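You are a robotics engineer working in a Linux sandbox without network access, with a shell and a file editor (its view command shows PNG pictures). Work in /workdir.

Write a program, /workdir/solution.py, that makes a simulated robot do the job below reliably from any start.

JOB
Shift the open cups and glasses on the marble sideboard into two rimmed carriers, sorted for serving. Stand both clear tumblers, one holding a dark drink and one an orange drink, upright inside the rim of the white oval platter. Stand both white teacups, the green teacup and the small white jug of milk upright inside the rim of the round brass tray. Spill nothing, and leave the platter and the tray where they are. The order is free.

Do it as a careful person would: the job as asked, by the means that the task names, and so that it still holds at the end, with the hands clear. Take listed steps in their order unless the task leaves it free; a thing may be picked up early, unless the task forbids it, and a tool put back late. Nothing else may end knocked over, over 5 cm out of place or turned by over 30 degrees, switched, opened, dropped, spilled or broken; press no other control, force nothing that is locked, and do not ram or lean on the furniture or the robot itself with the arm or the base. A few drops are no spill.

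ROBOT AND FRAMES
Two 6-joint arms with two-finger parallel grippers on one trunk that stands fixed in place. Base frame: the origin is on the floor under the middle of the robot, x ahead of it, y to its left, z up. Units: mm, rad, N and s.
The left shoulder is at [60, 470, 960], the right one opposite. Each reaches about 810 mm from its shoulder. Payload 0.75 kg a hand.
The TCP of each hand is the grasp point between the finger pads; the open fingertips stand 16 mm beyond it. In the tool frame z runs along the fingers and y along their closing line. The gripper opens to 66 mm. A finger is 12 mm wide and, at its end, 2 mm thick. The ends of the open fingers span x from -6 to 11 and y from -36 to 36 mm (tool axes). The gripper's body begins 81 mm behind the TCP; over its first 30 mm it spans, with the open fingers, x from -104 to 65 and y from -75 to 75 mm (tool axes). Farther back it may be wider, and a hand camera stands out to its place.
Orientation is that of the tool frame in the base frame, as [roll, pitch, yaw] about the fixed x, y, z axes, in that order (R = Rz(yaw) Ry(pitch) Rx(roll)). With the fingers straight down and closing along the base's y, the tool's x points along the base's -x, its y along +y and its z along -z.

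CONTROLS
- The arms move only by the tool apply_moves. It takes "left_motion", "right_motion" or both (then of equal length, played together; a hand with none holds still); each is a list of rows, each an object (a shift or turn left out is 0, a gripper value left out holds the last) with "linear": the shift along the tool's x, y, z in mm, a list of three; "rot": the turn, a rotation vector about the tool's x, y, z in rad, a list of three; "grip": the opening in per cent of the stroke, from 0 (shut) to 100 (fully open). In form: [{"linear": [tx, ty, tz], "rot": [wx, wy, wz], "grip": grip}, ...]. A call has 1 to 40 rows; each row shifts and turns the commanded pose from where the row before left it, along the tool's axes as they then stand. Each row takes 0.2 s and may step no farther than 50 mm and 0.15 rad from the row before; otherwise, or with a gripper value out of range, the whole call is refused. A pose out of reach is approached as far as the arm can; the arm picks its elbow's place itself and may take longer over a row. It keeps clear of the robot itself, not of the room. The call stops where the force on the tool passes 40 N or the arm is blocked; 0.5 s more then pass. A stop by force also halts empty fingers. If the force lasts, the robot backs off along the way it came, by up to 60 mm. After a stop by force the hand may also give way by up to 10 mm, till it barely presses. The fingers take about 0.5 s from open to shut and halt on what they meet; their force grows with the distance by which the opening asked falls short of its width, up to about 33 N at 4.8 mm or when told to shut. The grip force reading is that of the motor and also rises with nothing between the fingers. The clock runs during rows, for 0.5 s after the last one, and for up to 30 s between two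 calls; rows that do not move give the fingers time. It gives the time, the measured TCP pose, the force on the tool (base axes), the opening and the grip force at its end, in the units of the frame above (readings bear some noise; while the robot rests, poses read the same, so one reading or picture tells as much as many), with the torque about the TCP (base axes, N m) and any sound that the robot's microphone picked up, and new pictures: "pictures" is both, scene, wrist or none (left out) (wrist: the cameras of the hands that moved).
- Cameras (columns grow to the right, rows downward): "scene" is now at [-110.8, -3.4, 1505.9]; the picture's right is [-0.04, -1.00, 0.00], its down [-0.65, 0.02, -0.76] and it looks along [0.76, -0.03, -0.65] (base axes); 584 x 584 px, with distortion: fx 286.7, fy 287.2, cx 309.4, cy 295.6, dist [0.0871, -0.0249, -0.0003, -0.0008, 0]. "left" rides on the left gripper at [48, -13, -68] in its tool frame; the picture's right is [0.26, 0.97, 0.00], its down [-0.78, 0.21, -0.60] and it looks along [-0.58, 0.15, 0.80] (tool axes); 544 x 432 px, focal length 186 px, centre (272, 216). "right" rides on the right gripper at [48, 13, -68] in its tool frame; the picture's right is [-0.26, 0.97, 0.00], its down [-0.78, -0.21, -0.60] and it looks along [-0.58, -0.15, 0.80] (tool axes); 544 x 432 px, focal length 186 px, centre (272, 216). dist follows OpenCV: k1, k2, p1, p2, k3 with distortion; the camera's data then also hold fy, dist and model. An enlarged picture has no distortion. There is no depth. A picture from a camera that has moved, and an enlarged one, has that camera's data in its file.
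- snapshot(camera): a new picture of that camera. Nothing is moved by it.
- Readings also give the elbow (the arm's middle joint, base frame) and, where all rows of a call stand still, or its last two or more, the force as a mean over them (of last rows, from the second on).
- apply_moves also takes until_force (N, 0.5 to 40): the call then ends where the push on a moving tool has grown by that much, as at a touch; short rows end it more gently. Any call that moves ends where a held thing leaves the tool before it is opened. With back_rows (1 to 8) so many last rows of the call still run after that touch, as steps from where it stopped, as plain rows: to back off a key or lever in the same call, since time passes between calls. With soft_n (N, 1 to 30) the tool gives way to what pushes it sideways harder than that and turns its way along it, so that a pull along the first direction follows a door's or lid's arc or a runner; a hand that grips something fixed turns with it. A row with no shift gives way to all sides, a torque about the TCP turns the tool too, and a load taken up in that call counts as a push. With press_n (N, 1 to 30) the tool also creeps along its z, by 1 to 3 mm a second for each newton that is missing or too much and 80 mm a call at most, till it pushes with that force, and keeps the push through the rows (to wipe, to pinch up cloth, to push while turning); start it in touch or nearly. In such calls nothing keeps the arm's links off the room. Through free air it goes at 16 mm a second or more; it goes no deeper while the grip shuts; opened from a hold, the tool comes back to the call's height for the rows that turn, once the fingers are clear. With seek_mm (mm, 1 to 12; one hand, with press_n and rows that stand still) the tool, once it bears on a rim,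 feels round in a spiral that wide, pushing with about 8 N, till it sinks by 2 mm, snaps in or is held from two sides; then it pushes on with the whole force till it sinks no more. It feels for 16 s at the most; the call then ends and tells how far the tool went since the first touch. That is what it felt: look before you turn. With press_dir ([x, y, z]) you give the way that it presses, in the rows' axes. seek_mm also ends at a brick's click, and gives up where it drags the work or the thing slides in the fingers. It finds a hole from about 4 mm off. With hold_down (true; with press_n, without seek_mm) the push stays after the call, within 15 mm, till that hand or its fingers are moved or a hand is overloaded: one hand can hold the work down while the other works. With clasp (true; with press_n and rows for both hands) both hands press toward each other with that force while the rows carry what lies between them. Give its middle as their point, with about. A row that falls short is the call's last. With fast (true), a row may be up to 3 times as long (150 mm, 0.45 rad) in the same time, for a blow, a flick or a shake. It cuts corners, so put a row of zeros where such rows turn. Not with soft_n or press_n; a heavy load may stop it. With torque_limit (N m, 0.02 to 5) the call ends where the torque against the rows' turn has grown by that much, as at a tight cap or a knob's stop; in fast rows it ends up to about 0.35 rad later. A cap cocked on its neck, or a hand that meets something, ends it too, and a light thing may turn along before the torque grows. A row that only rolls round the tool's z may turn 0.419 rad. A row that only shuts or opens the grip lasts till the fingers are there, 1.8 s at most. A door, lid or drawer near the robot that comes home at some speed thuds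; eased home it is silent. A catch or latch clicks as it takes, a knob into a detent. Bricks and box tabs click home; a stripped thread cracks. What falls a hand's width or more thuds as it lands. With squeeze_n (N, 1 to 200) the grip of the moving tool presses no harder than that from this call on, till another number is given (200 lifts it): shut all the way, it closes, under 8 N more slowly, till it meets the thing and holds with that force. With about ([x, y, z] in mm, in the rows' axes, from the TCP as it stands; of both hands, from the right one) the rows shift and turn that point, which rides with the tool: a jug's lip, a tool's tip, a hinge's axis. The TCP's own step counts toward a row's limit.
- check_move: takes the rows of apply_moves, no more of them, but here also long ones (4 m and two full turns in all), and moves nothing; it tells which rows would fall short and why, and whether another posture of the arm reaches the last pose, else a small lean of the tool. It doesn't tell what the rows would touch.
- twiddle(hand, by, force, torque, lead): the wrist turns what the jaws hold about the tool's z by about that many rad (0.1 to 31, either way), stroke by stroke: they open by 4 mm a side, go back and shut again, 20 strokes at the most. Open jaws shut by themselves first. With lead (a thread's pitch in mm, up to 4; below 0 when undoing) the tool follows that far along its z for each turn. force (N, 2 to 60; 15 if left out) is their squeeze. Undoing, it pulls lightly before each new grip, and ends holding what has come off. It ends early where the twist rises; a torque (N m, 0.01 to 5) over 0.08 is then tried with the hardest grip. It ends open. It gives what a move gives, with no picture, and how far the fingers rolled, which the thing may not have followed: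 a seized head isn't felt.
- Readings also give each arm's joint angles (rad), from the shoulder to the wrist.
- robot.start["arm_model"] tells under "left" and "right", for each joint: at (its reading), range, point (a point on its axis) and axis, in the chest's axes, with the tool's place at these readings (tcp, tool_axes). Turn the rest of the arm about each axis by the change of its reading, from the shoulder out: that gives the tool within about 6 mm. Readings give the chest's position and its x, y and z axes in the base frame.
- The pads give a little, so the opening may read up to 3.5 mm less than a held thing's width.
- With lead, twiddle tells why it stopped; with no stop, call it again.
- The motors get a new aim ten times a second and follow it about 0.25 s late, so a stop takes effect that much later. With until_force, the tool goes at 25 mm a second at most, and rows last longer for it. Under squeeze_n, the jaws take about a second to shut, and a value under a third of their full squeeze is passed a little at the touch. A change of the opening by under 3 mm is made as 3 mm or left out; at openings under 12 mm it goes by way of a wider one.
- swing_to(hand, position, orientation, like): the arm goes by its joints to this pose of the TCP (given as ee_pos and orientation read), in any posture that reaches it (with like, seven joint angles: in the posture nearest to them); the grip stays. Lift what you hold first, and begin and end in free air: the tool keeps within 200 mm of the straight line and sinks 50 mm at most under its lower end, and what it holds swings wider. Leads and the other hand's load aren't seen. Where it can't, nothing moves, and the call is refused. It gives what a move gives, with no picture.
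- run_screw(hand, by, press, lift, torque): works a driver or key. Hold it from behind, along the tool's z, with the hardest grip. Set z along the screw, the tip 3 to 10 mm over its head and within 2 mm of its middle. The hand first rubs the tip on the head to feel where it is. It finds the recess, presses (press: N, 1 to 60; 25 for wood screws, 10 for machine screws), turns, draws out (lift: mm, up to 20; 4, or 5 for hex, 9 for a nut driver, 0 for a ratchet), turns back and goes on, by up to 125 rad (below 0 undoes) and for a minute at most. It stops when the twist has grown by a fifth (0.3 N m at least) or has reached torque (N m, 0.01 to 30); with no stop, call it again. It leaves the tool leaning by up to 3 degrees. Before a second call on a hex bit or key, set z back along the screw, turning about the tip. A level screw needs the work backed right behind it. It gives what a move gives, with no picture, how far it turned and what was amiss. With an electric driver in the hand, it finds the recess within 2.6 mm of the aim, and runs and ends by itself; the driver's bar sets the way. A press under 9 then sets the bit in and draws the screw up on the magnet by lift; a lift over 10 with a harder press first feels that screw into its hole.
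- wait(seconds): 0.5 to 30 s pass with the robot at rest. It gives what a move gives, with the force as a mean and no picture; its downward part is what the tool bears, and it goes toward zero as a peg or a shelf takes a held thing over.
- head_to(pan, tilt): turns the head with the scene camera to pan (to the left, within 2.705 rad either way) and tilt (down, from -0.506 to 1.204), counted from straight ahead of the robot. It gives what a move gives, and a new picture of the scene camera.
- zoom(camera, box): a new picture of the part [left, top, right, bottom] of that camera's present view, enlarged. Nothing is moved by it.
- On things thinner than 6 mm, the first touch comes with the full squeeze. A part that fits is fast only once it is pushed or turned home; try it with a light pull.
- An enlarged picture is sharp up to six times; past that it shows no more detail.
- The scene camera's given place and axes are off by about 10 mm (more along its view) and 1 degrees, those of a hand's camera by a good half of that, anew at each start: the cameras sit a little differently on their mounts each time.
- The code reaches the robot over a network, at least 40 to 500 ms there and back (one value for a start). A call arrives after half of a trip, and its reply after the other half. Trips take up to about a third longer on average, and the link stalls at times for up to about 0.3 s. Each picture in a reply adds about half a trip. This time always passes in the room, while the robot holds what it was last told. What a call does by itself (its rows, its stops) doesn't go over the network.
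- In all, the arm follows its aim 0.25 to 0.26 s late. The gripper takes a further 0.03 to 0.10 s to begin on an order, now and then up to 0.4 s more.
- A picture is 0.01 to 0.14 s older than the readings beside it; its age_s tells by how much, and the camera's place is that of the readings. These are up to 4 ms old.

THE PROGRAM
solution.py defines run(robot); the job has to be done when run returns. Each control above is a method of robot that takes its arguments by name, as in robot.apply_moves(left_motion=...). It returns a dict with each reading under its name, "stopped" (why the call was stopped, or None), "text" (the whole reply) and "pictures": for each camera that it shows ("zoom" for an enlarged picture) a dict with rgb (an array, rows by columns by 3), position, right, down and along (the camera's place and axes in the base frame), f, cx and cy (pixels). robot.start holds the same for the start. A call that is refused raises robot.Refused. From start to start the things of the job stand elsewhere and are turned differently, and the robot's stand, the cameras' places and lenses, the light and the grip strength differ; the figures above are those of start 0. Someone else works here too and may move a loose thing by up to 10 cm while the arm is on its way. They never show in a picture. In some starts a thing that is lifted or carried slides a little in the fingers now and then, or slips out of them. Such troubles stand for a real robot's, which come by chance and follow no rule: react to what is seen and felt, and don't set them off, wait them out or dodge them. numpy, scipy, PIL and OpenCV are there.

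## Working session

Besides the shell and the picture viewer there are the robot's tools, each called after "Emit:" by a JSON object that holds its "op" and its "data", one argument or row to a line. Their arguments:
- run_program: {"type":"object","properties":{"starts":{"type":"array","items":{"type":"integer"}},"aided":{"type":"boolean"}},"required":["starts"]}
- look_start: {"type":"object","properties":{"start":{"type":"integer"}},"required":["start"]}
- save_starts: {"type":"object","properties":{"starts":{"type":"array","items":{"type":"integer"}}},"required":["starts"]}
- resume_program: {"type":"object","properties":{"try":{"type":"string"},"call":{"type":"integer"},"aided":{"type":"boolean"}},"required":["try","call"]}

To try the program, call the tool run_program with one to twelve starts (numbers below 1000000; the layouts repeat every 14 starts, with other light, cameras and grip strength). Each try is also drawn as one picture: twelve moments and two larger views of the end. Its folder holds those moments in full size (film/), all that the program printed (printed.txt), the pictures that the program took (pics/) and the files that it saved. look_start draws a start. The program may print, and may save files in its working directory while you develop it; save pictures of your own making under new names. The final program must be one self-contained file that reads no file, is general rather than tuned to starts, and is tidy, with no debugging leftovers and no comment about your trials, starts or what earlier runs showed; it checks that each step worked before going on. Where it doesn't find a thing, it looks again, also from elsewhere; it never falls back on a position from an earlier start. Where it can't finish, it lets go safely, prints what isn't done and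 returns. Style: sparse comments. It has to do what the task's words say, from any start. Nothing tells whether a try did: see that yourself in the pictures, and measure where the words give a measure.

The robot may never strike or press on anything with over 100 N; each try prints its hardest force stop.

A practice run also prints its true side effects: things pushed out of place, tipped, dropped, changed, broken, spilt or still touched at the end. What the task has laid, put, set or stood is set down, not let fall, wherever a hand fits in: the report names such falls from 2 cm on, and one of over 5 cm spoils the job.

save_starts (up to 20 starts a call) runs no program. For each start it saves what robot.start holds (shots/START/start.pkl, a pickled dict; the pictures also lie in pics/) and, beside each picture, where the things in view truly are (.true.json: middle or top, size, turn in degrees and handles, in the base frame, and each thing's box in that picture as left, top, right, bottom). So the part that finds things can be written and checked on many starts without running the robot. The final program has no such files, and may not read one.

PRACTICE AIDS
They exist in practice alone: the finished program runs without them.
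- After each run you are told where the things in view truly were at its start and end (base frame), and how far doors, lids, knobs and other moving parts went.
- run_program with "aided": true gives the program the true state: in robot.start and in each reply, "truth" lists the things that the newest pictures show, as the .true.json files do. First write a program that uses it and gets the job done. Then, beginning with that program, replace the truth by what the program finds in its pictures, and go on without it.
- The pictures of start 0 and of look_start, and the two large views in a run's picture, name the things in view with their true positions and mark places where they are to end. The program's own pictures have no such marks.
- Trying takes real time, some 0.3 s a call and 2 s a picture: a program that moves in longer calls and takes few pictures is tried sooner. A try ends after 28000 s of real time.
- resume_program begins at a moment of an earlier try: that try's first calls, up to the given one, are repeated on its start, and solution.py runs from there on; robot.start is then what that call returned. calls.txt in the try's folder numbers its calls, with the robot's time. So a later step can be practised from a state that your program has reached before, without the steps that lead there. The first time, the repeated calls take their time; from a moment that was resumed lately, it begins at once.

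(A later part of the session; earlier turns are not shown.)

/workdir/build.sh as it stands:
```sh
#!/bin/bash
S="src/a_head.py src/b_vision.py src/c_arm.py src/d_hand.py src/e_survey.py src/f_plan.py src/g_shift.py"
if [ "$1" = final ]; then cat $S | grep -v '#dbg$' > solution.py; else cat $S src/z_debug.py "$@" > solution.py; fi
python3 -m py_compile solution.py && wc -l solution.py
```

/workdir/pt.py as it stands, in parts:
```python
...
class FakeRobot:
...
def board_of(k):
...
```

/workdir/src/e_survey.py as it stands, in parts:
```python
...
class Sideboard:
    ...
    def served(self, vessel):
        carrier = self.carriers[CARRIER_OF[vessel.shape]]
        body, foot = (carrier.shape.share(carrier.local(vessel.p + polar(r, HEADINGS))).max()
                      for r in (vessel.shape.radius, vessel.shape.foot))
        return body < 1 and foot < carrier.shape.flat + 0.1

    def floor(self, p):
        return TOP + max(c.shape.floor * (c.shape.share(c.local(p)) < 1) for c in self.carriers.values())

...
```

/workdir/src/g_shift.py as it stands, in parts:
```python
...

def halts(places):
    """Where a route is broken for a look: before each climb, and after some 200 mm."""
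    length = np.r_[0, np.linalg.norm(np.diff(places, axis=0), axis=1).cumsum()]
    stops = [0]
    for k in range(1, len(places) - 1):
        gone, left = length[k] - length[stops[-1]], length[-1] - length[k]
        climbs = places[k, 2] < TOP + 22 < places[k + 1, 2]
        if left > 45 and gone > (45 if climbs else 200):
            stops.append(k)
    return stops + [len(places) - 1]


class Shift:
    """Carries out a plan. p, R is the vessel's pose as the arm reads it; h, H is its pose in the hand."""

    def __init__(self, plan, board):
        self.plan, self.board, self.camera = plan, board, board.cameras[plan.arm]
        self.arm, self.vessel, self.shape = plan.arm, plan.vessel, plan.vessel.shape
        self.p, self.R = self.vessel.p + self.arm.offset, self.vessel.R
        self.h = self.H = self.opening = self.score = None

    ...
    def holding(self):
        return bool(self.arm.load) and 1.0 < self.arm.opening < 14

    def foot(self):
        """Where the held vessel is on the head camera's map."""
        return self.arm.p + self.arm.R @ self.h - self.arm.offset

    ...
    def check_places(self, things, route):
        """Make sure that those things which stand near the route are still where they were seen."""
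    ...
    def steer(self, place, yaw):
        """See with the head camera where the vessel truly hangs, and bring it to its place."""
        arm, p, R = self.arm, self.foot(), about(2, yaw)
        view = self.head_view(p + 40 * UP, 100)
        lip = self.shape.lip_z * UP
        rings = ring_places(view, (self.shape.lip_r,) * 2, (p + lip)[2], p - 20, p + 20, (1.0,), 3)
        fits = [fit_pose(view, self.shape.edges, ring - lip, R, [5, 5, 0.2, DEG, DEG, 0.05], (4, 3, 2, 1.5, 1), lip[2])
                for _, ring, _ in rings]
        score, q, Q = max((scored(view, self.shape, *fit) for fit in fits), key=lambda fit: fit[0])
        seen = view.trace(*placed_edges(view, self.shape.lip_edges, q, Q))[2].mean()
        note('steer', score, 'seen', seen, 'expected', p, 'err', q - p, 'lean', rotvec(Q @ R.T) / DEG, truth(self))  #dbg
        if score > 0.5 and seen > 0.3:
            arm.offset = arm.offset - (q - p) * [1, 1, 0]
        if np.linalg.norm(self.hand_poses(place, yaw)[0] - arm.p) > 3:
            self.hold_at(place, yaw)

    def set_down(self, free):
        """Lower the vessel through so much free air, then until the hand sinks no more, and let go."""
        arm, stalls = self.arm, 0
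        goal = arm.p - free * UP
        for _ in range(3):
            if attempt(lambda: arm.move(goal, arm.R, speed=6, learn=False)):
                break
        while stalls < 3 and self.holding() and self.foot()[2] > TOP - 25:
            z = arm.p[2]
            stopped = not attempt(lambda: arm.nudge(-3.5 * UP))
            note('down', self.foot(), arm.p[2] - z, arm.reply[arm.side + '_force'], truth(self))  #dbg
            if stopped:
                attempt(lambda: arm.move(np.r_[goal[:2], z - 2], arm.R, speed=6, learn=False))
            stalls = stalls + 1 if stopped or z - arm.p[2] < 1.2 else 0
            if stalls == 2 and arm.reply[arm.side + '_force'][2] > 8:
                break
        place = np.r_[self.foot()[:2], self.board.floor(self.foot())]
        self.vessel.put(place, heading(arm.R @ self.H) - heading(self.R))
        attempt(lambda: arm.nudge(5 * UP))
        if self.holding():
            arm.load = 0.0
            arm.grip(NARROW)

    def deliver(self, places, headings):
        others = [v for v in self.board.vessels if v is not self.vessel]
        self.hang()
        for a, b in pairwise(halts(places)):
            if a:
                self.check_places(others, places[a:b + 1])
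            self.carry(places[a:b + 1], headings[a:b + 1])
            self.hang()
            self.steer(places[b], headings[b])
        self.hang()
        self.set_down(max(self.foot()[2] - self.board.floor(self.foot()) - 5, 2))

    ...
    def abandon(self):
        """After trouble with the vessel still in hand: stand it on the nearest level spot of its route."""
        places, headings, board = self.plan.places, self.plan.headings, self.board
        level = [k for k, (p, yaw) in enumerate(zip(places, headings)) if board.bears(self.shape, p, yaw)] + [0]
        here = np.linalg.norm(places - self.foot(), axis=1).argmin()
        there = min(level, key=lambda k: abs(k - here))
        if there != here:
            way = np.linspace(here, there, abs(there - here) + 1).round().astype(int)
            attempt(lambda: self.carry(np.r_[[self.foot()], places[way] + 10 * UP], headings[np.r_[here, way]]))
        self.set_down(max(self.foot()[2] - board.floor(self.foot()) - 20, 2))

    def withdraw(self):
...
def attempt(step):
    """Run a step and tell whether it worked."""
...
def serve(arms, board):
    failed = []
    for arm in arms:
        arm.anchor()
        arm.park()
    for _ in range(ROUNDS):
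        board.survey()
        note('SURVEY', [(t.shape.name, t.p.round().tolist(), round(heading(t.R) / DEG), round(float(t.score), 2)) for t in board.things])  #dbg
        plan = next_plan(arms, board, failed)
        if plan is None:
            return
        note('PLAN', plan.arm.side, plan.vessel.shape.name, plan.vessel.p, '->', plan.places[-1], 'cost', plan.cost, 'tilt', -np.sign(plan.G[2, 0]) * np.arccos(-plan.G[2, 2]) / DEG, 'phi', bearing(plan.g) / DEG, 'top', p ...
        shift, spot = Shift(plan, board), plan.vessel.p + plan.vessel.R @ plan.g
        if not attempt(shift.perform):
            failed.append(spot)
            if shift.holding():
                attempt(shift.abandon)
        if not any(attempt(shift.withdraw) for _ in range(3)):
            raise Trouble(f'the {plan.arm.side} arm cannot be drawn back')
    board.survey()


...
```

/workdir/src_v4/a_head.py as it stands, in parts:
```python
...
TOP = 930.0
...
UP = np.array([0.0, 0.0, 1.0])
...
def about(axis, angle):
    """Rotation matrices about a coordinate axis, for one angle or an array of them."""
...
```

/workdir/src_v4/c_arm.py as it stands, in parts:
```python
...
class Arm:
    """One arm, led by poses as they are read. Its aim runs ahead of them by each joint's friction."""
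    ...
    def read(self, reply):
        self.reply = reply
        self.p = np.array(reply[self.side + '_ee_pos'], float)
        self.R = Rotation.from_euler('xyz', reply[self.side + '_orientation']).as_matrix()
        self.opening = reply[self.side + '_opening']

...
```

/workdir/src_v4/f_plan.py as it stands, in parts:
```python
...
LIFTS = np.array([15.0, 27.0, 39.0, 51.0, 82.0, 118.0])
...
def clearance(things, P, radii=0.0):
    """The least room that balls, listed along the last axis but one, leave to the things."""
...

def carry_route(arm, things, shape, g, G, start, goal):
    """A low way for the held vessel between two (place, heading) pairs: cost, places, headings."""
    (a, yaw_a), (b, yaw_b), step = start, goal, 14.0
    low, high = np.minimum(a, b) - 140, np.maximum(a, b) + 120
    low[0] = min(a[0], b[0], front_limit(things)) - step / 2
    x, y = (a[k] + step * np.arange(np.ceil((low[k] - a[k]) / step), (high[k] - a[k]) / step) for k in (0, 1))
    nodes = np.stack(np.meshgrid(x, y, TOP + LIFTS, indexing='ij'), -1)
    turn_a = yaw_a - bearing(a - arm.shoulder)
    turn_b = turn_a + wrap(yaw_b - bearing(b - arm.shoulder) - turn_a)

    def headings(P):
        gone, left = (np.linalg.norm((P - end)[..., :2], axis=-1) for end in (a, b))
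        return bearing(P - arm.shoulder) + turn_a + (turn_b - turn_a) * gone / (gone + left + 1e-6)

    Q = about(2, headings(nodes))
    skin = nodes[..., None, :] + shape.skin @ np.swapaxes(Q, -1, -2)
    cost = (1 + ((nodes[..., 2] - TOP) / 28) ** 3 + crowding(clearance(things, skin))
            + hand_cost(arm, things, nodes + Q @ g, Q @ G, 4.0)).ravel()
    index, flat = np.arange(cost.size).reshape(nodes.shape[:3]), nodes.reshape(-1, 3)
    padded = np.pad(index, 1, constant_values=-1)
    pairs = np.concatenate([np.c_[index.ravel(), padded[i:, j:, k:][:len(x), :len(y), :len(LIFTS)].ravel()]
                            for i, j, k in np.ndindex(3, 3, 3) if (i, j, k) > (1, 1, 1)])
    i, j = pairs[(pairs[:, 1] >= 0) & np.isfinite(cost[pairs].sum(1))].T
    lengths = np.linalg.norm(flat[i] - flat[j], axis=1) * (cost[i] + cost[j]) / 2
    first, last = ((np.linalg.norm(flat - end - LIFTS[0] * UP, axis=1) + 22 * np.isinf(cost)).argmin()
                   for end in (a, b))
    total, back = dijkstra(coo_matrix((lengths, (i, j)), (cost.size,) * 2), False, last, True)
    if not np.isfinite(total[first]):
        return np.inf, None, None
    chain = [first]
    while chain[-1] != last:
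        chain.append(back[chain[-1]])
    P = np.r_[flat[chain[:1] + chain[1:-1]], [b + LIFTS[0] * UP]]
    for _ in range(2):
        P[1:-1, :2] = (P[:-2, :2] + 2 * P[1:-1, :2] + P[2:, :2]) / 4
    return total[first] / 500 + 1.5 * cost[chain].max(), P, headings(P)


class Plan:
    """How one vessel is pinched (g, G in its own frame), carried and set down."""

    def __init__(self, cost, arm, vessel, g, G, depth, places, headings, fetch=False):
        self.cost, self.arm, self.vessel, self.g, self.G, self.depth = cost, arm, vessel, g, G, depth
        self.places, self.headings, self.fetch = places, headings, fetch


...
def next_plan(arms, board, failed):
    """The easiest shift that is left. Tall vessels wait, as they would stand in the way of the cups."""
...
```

```bash
cd /workdir && python3 - <<'EOF'
p='src/f_plan.py'; s=open(p).read()
old=s[s.index('    pairs = np.concatenate([np.c_[index.ravel()'):s.index('class Plan:')]
new='''    pairs = np.concatenate([np.c_[index.ravel(), padded[i:, j:, k:][:len(x), :len(y), :len(LIFTS)].ravel()]
                            for i, j, k in np.ndindex(3, 3, 3) if k < 2 or i == j == 1])
    i, j = pairs[(pairs[:, 1] >= 0) & np.isfinite(cost[pairs].sum(1))].T
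    lengths = np.linalg.norm(flat[i] - flat[j], axis=1) * (cost[i] + cost[j]) / 2
    first, last = ((np.linalg.norm(flat - end - LIFTS[0] * UP, axis=1) + 22 * np.isinf(cost)).argmin()
                   for end in (a, b))
    total, back = dijkstra(coo_matrix((lengths, (i, j)), (cost.size,) * 2), True, first, True)
    if not np.isfinite(total[last]):
        return np.inf, None, None
    chain = [last]
    while chain[0] != first:
        chain.insert(0, back[chain[0]])
    P = np.r_[flat[chain[:1] + chain[1:-1]], [b + LIFTS[0] * UP]]
    k = 1 + np.flatnonzero(~climbs(P)[:-1] & ~climbs(P)[1:])
    for _ in range(2):
        P[k, :2] = (P[k - 1, :2] + 2 * P[k, :2] + P[k + 1, :2]) / 4
    return total[last] / 500 + 1.5 * cost[chain].max(), P, headings(P)


'''
s=s.replace(old,new)
old='''def carry_route(arm, things, shape, g, G, start, goal):
    """A low way for the held vessel between two (place, heading) pairs: cost, places, headings."""
'''
new='''def climbs(places):
    return np.diff(places[:, 2]) > 8


def carry_route(arm, things, shape, g, G, start, goal):
    """A low way for the held vessel between two (place, heading) pairs: cost, places, headings.

    It climbs only straight up, so that a vessel that slips on the way up is not dragged over.
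    """
'''
assert old in s; s=s.replace(old,new)
open(p,'w').write(s)

p='src/g_shift.py'; s=open(p).read()
old=s[s.index('def halts(places):'):s.index('class Shift:')]
new='''def halts(places):
    """Where a route is broken for a look: at both ends of a climb, a short step after it, and every 200 mm."""
    length = np.r_[0, np.linalg.norm(np.diff(places, axis=0), axis=1).cumsum()]
    stops, stride = [0], 200
    for k, (climbed, will_climb) in enumerate(pairwise(climbs(places)), 1):
        gone, left = length[k] - length[stops[-1]], length[-1] - length[k]
        if climbed and not will_climb:
            stops, stride = stops + [k], 30
        elif not climbed and left > 45 and gone > (20 if will_climb else stride):
            stops, stride = stops + [k], 200
    return stops + [len(places) - 1]


'''
s=s.replace(old,new)
old='''            if a:
                self.check_places(others, places[a:b + 1])
'''
new='''            if a and b - a > 3:
                self.check_places(others, places[a:b + 1])
'''
assert old in s; s=s.replace(old,new)
old="        self.set_down(max(self.foot()[2] - board.floor(self.foot()) - 20, 2))\n"
new="        self.set_down(max(self.foot()[2] - board.floor(self.foot()) - self.plan.depth, 2))\n"
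assert old in s; s=s.replace(old,new)
old='''            if shift.holding():
                attempt(shift.abandon)
'''
new='''            if shift.holding():
                attempt(shift.abandon)
            elif plan.arm.load:
                print(f'The {plan.vessel.shape.name} is not in the hand; it may have dropped or spilt.')
'''
assert old in s; s=s.replace(old,new)
open(p,'w').write(s)
EOF
./build.sh; cat pt.py
```

```text
1481 solution.py
exec(''.join(open('src/%s.py'%n).read() for n in('a_head','b_vision','c_arm','d_hand','e_survey','f_plan')))
note=lambda *a:None
from lay import layout
from dev import save
import pickle,time,sys
np.set_printoptions(precision=1,suppress=True,linewidth=200)
class FakeRobot:
    Refused=KeyError
    def __init__(s,k): s.start=pickle.load(open(f'shots/{k}/start.pkl','rb'))
    def swing_to(s,**k): return s.start
def board_of(k):
    b=Sideboard(FakeRobot(k),{})
    for (n,c),t in layout(k).items():
        y=(t.get('yaw') or 0)*DEG;c=np.r_[c[:2],TOP]
        if n=='teacup': b.vessels.append(Thing(CUP,c-polar(13,y),about(2,y)))
        elif n=='milk jug': b.vessels.append(Thing(JUG,c-polar(20,y),about(2,y)))
        elif n=='tumbler': b.vessels.append(Thing(TUMBLER,c))
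        elif n=='brass tray': b.carriers[TRAY]=Thing(TRAY,c)
        elif n=='platter': b.carriers[PLATTER]=Thing(PLATTER,c,about(2,y));b.urns=[Thing(WIDE_URN,c+[115,625,0]),Thing(TALL_URN,c+[230,-220,0])]
    return b
EYE=np.array([-120,0,1505.])
def px(P): return np.stack([780-P[...,1],760-P[...,0]],-1)*.5
def drawb(im,b,col):
    for t in b.things:
        if t.shape in(TRAY,PLATTER): P=t.p+t.shape.edges(None)[0]@t.R.T
        else: P=t.p+polar(t.shape.radius,HEADINGS)
        cv2.polylines(im,[px(P).astype(np.int32)],True,col)
        if getattr(t.shape,'handle',None) is not None: cv2.polylines(im,[px(t.p+polar(np.array([42,72]),heading(t.R))).astype(np.int32)],False,col,2)
def simulate(k,b=None,verbose=True):
    r=FakeRobot(k%14);arms=[Arm(r,s) for s in('left','right')];b=b or board_of(k)
    im=np.full((300,780,3),255,np.uint8);drawb(im,b,(150,150,150));out=[]
    for n in range(8):
        t0=time.time();pl=next_plan(arms,b,[])
        if pl is None: break
        v,arm=pl.vessel,pl.arm;others=[t for t in b.things if t is not v]
        p,R=v.p+v.R@pl.g,v.R@pl.G;Q=about(2,pl.headings);P=pl.places
        sp,sR=P[-1]-LIFTS[0]*UP+Q[-1]@pl.g,Q[-1]@pl.G
        c1=[clearance(others,*arm.balls(s,R,o)) for s,o in zip(stations(pl.depth,p,R),(32,32,66))]
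        c2=[clearance(others,*arm.balls(s,sR,32)) for s in stations(pl.depth,sp,sR)]
        c3=clearance(others,*arm.balls(P+Q@pl.g,Q@pl.G,4)).min();c4=clearance(others,P[:,None]+v.shape.skin@np.swapaxes(Q,1,2)).min()
        out.append('%s%s c%.0f t%.0f pk%.0f st%.0f sk%.0f z%.0f hi%.0f el%.0f h%.1f'%(arm.side[0],v.shape.name[:3],pl.cost,np.degrees(np.arccos(-pl.G[2,2])),min(c1),min(c2),c4,P[:,2].max()-TOP,(np.linalg.norm(np.diff(P[:,:2],axis=0),axis=1)*(P[1:,2]+P[:-1,2]>2*TOP+60)).sum(),np.degrees(arm.joints(P+Q@pl.g,Q@pl.G)[:,2].min()),covered(arm,EYE,P[-1]+v.shape.skin[12:60:3]@Q[-1].T,sp+16*UP,sR)))
        for a,c in zip(P[:-1],P[1:]): cv2.line(im,tuple(px(a).astype(int)),tuple(px(c).astype(int)),(int(min(255,(a[2]-TOP-16)*8)),0,255*int(a[2]<TOP+60)),2)
        for a,A in((p,R),(sp,sR)): cv2.line(im,tuple(px(a).astype(int)),tuple(px(a-100*A[:,2]).astype(int)),(0,160,0),2)
        cv2.putText(im,str(n+1),tuple(px(v.p).astype(int)+[-12,-4]),0,.45,(0,0,0))
        v.p,v.R=P[-1]-LIFTS[0]*UP,Q[-1]
    drawb(im,b,(0,0,0));cv2.putText(im,'L%d'%k,(5,20),0,.6,(0,0,0))
    left=sum(not b.served(v) for v in b.vessels)
    if verbose or left: print('L',k,'LEFT' if left else '',left,' | '.join(out))
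    return im
```

```bash
cd /workdir && cat > /tmp/t.py <<'EOF'
exec(open('pt.py').read())
g=open('src/g_shift.py').read(); exec(g[:g.index('class Shift')])
def sim(k):
    r=FakeRobot(k%14);arms=[Arm(r,s) for s in('left','right')];b=board_of(k)
    for n in range(9):
        t0=time.time();pl=next_plan(arms,b,[])
        if pl is None: break
        v=pl.vessel;others=[t for t in b.things if t is not v];Q=about(2,pl.headings);P=pl.places
        room=clearance(others,P[:,None]+v.shape.skin@np.swapaxes(Q,1,2))
        H=halts(P);L=np.r_[0,np.linalg.norm(np.diff(P[:,:2],axis=0),axis=1).cumsum()]
        hi=(np.diff(L)*(P[1:,2]+P[:-1,2]>2*TOP+60)).sum()
        print(k,pl.arm.side[0],v.shape.name[:3],'F' if pl.fetch else ' ','c%.0f d%.0f minroom%.0f hi%.0f t%.0f'%(pl.cost,np.min(pl.depth),room.min(),hi,time.time()-t0),' '.join('%.0f@%.0f(%.0f)'%(L[h],P[h,2]-TOP,room[h]) for h in H))
        v.p,v.R=P[-1]-(12 if pl.fetch else LIFTS[0])*UP,Q[-1]
    print('left',sum(not b.served(v) for v in b.vessels),flush=True)
for k in (0,3,11,10): sim(k)
EOF
time python3 - < /tmp/t.py
```

```text
0 r tum   c15 d23 minroom12 hi149 t9 0@15(46) 59@15(17) 59@39(21) 93@39(12) 283@21(15)
0 l tea   c17 d19 minroom14 hi90 t8 0@15(48) 51@15(27) 51@27(30) 71@39(23) 108@39(15) 329@18(15)
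0 r tea   c18 d19 minroom10 hi212 t6 0@15(95) 197@15(20) 197@27(27) 216@39(20) 258@39(12) 443@27(10) 443@39(21) 485@39(12) 591@18(15)
0 l tea   c19 d18 minroom11 hi70 t5 0@15(33) 31@15(17) 31@27(24) 45@39(18) 87@39(14) 148@18(15)
0 r tum   c41 d30 minroom9 hi126 t3 0@15(53) 139@15(16) 139@39(20) 181@39(12) 312@21(15)
0 l mil   c75 d23 minroom14 hi113 t2 0@15(120) 205@15(97) 303@15(23) 303@27(26) 317@39(20) 359@39(15) 497@18(15)
left 0
3 l tea   c16 d19 minroom11 hi79 t10 0@15(45) 84@15(30) 84@27(34) 104@39(24) 143@39(14) 342@27(24) 386@18(15)
3 r tum   c16 d23 minroom10 hi129 t8 0@15(38) 31@15(19) 31@39(22) 74@39(12) 243@21(15)
3 l tea   c19 d18 minroom12 hi70 t6 0@15(33) 28@15(17) 28@27(24) 42@39(18) 84@39(14) 152@18(15)
3 r tea   c21 d18 minroom10 hi212 t5 0@15(120) 211@15(48) 243@15(22) 243@27(27) 257@39(22) 299@39(12) 481@27(10) 481@39(21) 523@39(12) 628@18(15)
3 r tum   c41 d30 minroom10 hi126 t3 0@15(57) 158@15(23) 158@27(23) 172@39(16) 214@39(12) 338@21(15)
3 l mil   c75 d23 minroom9 hi89 t2 0@15(101) 206@15(100) 374@15(19) 374@27(20) 388@39(17) 419@39(14) 523@18(15)
left 0
11 l tea   c16 d19 minroom11 hi79 t10 0@15(39) 73@15(22) 73@27(28) 87@39(24) 127@39(14) 368@18(15)
11 r tum   c16 d23 minroom10 hi133 t8 0@15(59) 40@15(27) 40@27(27) 59@39(16) 93@39(13) 263@21(15)
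11 l tea   c19 d18 minroom12 hi70 t6 0@15(33) 28@15(17) 28@27(24) 42@39(18) 84@39(14) 152@18(15)
11 r tea   c21 d18 minroom12 hi228 t4 0@15(35) 208@15(34) 236@15(18) 236@27(26) 250@39(20) 281@39(12) 469@27(13) 469@39(20) 511@39(12) 618@18(15)
11 r tum   c41 d30 minroom10 hi126 t2 0@15(67) 91@15(22) 91@39(25) 133@39(12) 272@21(15)
11 l mil   c75 d18 minroom7 hi88 t1 0@15(86) 202@15(82) 286@15(17) 286@39(23) 331@39(14) 434@18(15)
left 0
10 r tum   c15 d23 minroom10 hi139 t10 0@15(51) 51@15(14) 51@39(18) 91@39(13) 269@21(15)
10 l tea   c16 d19 minroom13 hi79 t8 0@15(27) 56@15(19) 56@27(25) 70@39(21) 110@39(15) 350@18(15)
10 l tea   c19 d18 minroom12 hi70 t6 0@15(33) 28@15(17) 28@27(24) 42@39(18) 84@39(14) 152@18(15)
10 r tea   c20 d18 minroom11 hi224 t4 0@15(88) 210@15(25) 210@27(30) 224@39(24) 266@39(12) 457@27(11) 457@39(19) 499@39(12) 602@18(15)
10 r tum   c42 d23 minroom10 hi126 t3 0@15(36) 170@15(20) 170@39(23) 212@39(12) 347@21(15)
10 l mil   c76 d18 minroom8 hi79 t2 0@15(77) 206@15(120) 332@15(21) 332@27(24) 346@39(19) 377@39(14) 486@18(15)
left 0
real	2m15.449s
user	3m4.713s
sys	0m5.670s
```

```bash
cd /workdir && python3 - <<'EOF'
p='src/f_plan.py'; s=open(p).read()
old=s[s.index('    pairs = np.concatenate([np.c_[index.ravel()'):s.index('    i, j = pairs[')]
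new='''    ends = [padded[i:, j:, k:][:len(x), :len(y), :len(LIFTS)] for i, j, k in np.ndindex(3, 3, 2)]
    ends.append(index[..., np.arange(1, len(LIFTS) + 1).clip(2, len(LIFTS) - 1)])
    pairs = np.concatenate([np.c_[index.ravel(), end.ravel()] for end in ends])
'''
s=s.replace(old,new)
open(p,'w').write(s)
EOF
./build.sh; sed -i 's/for k in (0,3,11,10)/for k in (3,11,6)/' /tmp/t.py; time python3 - < /tmp/t.py
```

```text
1482 solution.py
3 r tum   c16 d23 minroom12 hi130 t9 0@15(38) 87@15(13) 87@39(18) 129@39(13) 279@21(15)
3 l tea   c16 d19 minroom11 hi79 t9 0@15(45) 100@15(11) 100@39(24) 140@39(14) 338@27(24) 382@18(15)
3 l tea   c19 d18 minroom12 hi84 t6 0@15(33) 31@15(17) 31@39(30) 73@39(15) 162@18(15)
3 r tea   c21 d18 minroom10 hi226 t4 0@15(120) 211@15(48) 243@15(22) 243@39(34) 285@39(12) 481@27(10) 481@39(21) 523@39(12) 628@18(15)
3 r tum   c41 d30 minroom10 hi126 t3 0@15(57) 170@15(10) 170@39(16) 212@39(12) 336@21(15)
3 l mil   c75 d23 minroom9 hi89 t2 0@15(101) 206@15(100) 388@15(10) 388@39(17) 419@39(14) 523@18(15)
left 0
11 l tea   c16 d19 minroom11 hi79 t9 0@15(39) 86@15(11) 86@39(24) 126@39(14) 367@18(15)
11 r tum   c16 d23 minroom10 hi133 t9 0@15(59) 59@15(10) 59@39(16) 93@39(13) 263@21(15)
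11 l tea   c19 d18 minroom12 hi84 t7 0@15(33) 31@15(17) 31@39(30) 73@39(15) 162@18(15)
11 r tea   c21 d18 minroom12 hi239 t5 0@15(35) 209@15(30) 238@15(15) 238@39(29) 280@39(12) 467@27(13) 467@39(20) 509@39(12) 617@18(15)
11 r tum   c41 d30 minroom10 hi126 t3 0@15(67) 91@15(22) 91@39(25) 133@39(12) 272@21(15)
11 l mil   c75 d18 minroom7 hi88 t1 0@15(86) 202@15(82) 286@15(17) 286@39(23) 331@39(14) 434@18(15)
left 0
6 r tum   c15 d23 minroom11 hi139 t11 0@15(66) 59@15(15) 59@39(19) 99@39(12) 285@21(15)
6 l tea   c16 d19 minroom14 hi99 t9 0@15(38) 59@15(21) 59@39(29) 99@39(14) 340@18(15)
6 r tea   c18 d19 minroom11 hi221 t7 0@15(120) 210@15(59) 297@15(12) 297@39(23) 329@39(12) 524@27(13) 524@39(19) 566@39(12) 675@18(15)
6 l tea   c20 d18 minroom12 hi84 t5 0@15(33) 31@15(17) 31@39(30) 73@39(15) 148@18(15)
6 r tum   c41 d30 minroom11 hi126 t3 0@15(76) 144@15(11) 144@39(16) 186@39(12) 311@21(15)
6 l mil   c75 d18 minroom11 hi115 t1 0@15(81) 202@15(71) 272@15(18) 272@39(24) 314@39(14) 453@18(15)
left 0
real	1m47.087s
user	2m23.801s
sys	0m4.350s
```

```bash
cd /workdir && python3 - <<'EOF'
p='src/f_plan.py'; s=open(p).read()
old="    lengths = np.linalg.norm(flat[i] - flat[j], axis=1) * (cost[i] + cost[j]) / 2\n"
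new="""    steps = flat[j] - flat[i]
    lengths = (np.linalg.norm(steps, axis=1) + 2 * steps[:, 2].clip(0)) * (cost[i] + cost[j]) / 2
"""
assert old in s; s=s.replace(old,new)
open(p,'w').write(s)
EOF
./build.sh; sed -i 's/for k in (3,11,6)/for k in (3,11,6,7)/' /tmp/t.py; time python3 - < /tmp/t.py
```

```text
1483 solution.py
3 r tum   c16 d23 minroom10 hi133 t11 0@15(38) 20@39(25) 66@39(12) 235@21(15)
3 l tea   c16 d19 minroom11 hi99 t9 0@15(45) 84@15(30) 84@39(39) 124@39(14) 322@27(24) 386@18(15)
3 l tea   c19 d18 minroom12 hi84 t7 0@15(33) 31@15(17) 31@39(30) 73@39(15) 162@18(15)
3 r tea   c21 d18 minroom11 hi354 t5 0@15(120) 206@15(50) 236@15(25) 236@39(36) 278@39(12) 490@39(17) 623@18(15)
3 r tum   c42 d30 minroom12 hi140 t3 0@15(57) 158@15(23) 158@39(26) 200@39(12) 338@21(15)
3 l mil   c75 d23 minroom9 hi102 t2 0@15(101) 206@15(100) 374@15(19) 374@39(24) 418@39(14) 521@18(15)
left 0
11 l tea   c16 d19 minroom11 hi90 t11 0@15(39) 73@15(22) 73@39(34) 110@39(14) 365@18(15)
11 r tum   c16 d23 minroom12 hi153 t8 0@15(59) 40@15(27) 40@39(30) 76@39(12) 263@21(15)
11 l tea   c19 d18 minroom12 hi84 t6 0@15(33) 31@15(17) 31@39(30) 73@39(15) 162@18(15)
11 r tea   c22 d18 minroom12 hi354 t5 0@15(35) 208@15(34) 236@15(18) 236@39(31) 280@39(12) 492@39(14) 619@18(15)
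11 r tum   c41 d30 minroom10 hi126 t3 0@15(67) 91@15(22) 91@39(25) 133@39(12) 272@21(15)
11 l mil   c75 d18 minroom7 hi88 t2 0@15(86) 202@15(82) 286@15(17) 286@39(23) 331@39(14) 434@18(15)
left 0
6 r tum   c15 d23 minroom10 hi139 t10 0@15(66) 51@15(20) 51@39(23) 91@39(13) 288@21(15)
6 l tea   c17 d19 minroom14 hi99 t9 0@15(38) 59@15(21) 59@39(29) 99@39(14) 340@18(15)
6 r tea   c19 d19 minroom11 hi356 t6 0@15(120) 210@15(59) 280@15(16) 280@39(38) 326@39(12) 536@39(19) 673@18(15)
6 l tea   c20 d18 minroom12 hi84 t5 0@15(33) 31@15(17) 31@39(30) 73@39(15) 148@18(15)
6 r tum   c41 d30 minroom12 hi140 t3 0@15(76) 130@15(25) 130@39(28) 172@39(12) 311@21(15)
6 l mil   c76 d18 minroom11 hi115 t2 0@15(81) 202@15(71) 272@15(18) 272@39(24) 314@39(14) 453@18(15)
left 0
7 l tea   c13 d26 minroom14 hi99 t11 0@15(27) 56@15(24) 56@39(36) 96@39(14) 294@27(24) 360@18(15)
7 r tum   c14 d30 minroom11 hi133 t8 0@15(85) 113@15(24) 113@39(27) 144@39(12) 329@21(15)
7 l tea   c18 d18 minroom14 hi107 t7 0@15(33) 20@39(31) 62@39(14) 174@18(15)
7 r tea   c19 d19 minroom11 hi364 t4 0@15(120) 205@15(57) 247@15(22) 247@39(33) 289@39(12) 496@39(19) 646@18(15)
7 r tum   c42 d23 minroom11 hi126 t2 0@15(25) 121@15(21) 121@39(24) 163@39(14) 302@21(15)
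7 l mil   c74 d23 minroom7 hi80 t1 0@15(88) 211@15(69) 281@15(16) 281@39(21) 327@39(15) 415@18(15)
left 0
real	2m20.820s
user	3m9.237s
sys	0m5.606s
```

```bash
cd /workdir && sed -i "s/arm.reply\[arm.side + '_force'\], truth(self))  #dbg/arm.reply[arm.side + '_force'])  #dbg/; s/'lean', rotvec(Q @ R.T) \/ DEG, truth(self))  #dbg/'lean', rotvec(Q @ R.T) \/ DEG, 'for', place)  #dbg/" src/g_shift.py && sed -i '/dump(self, view)  #dbg/d' src/g_shift.py && ./build.sh && grep -n 'truth(' solution.py | cut -c1-80; df -h /workdir | tail -1; du -sh runs
```

```text
1482 solution.py
1314:        note('hang', score, 'foot', q - p, 'rot', rotvec(Q @ R.T) / DEG, 'o
1387:            note('fetch', self.arm.opening, truth(self))  #dbg
1389:            note('fetch', self.arm.opening, truth(self))  #dbg
1468:def truth(shift):
/dev/vda        252G   11G   71G  13% /
8.6G	runs
```

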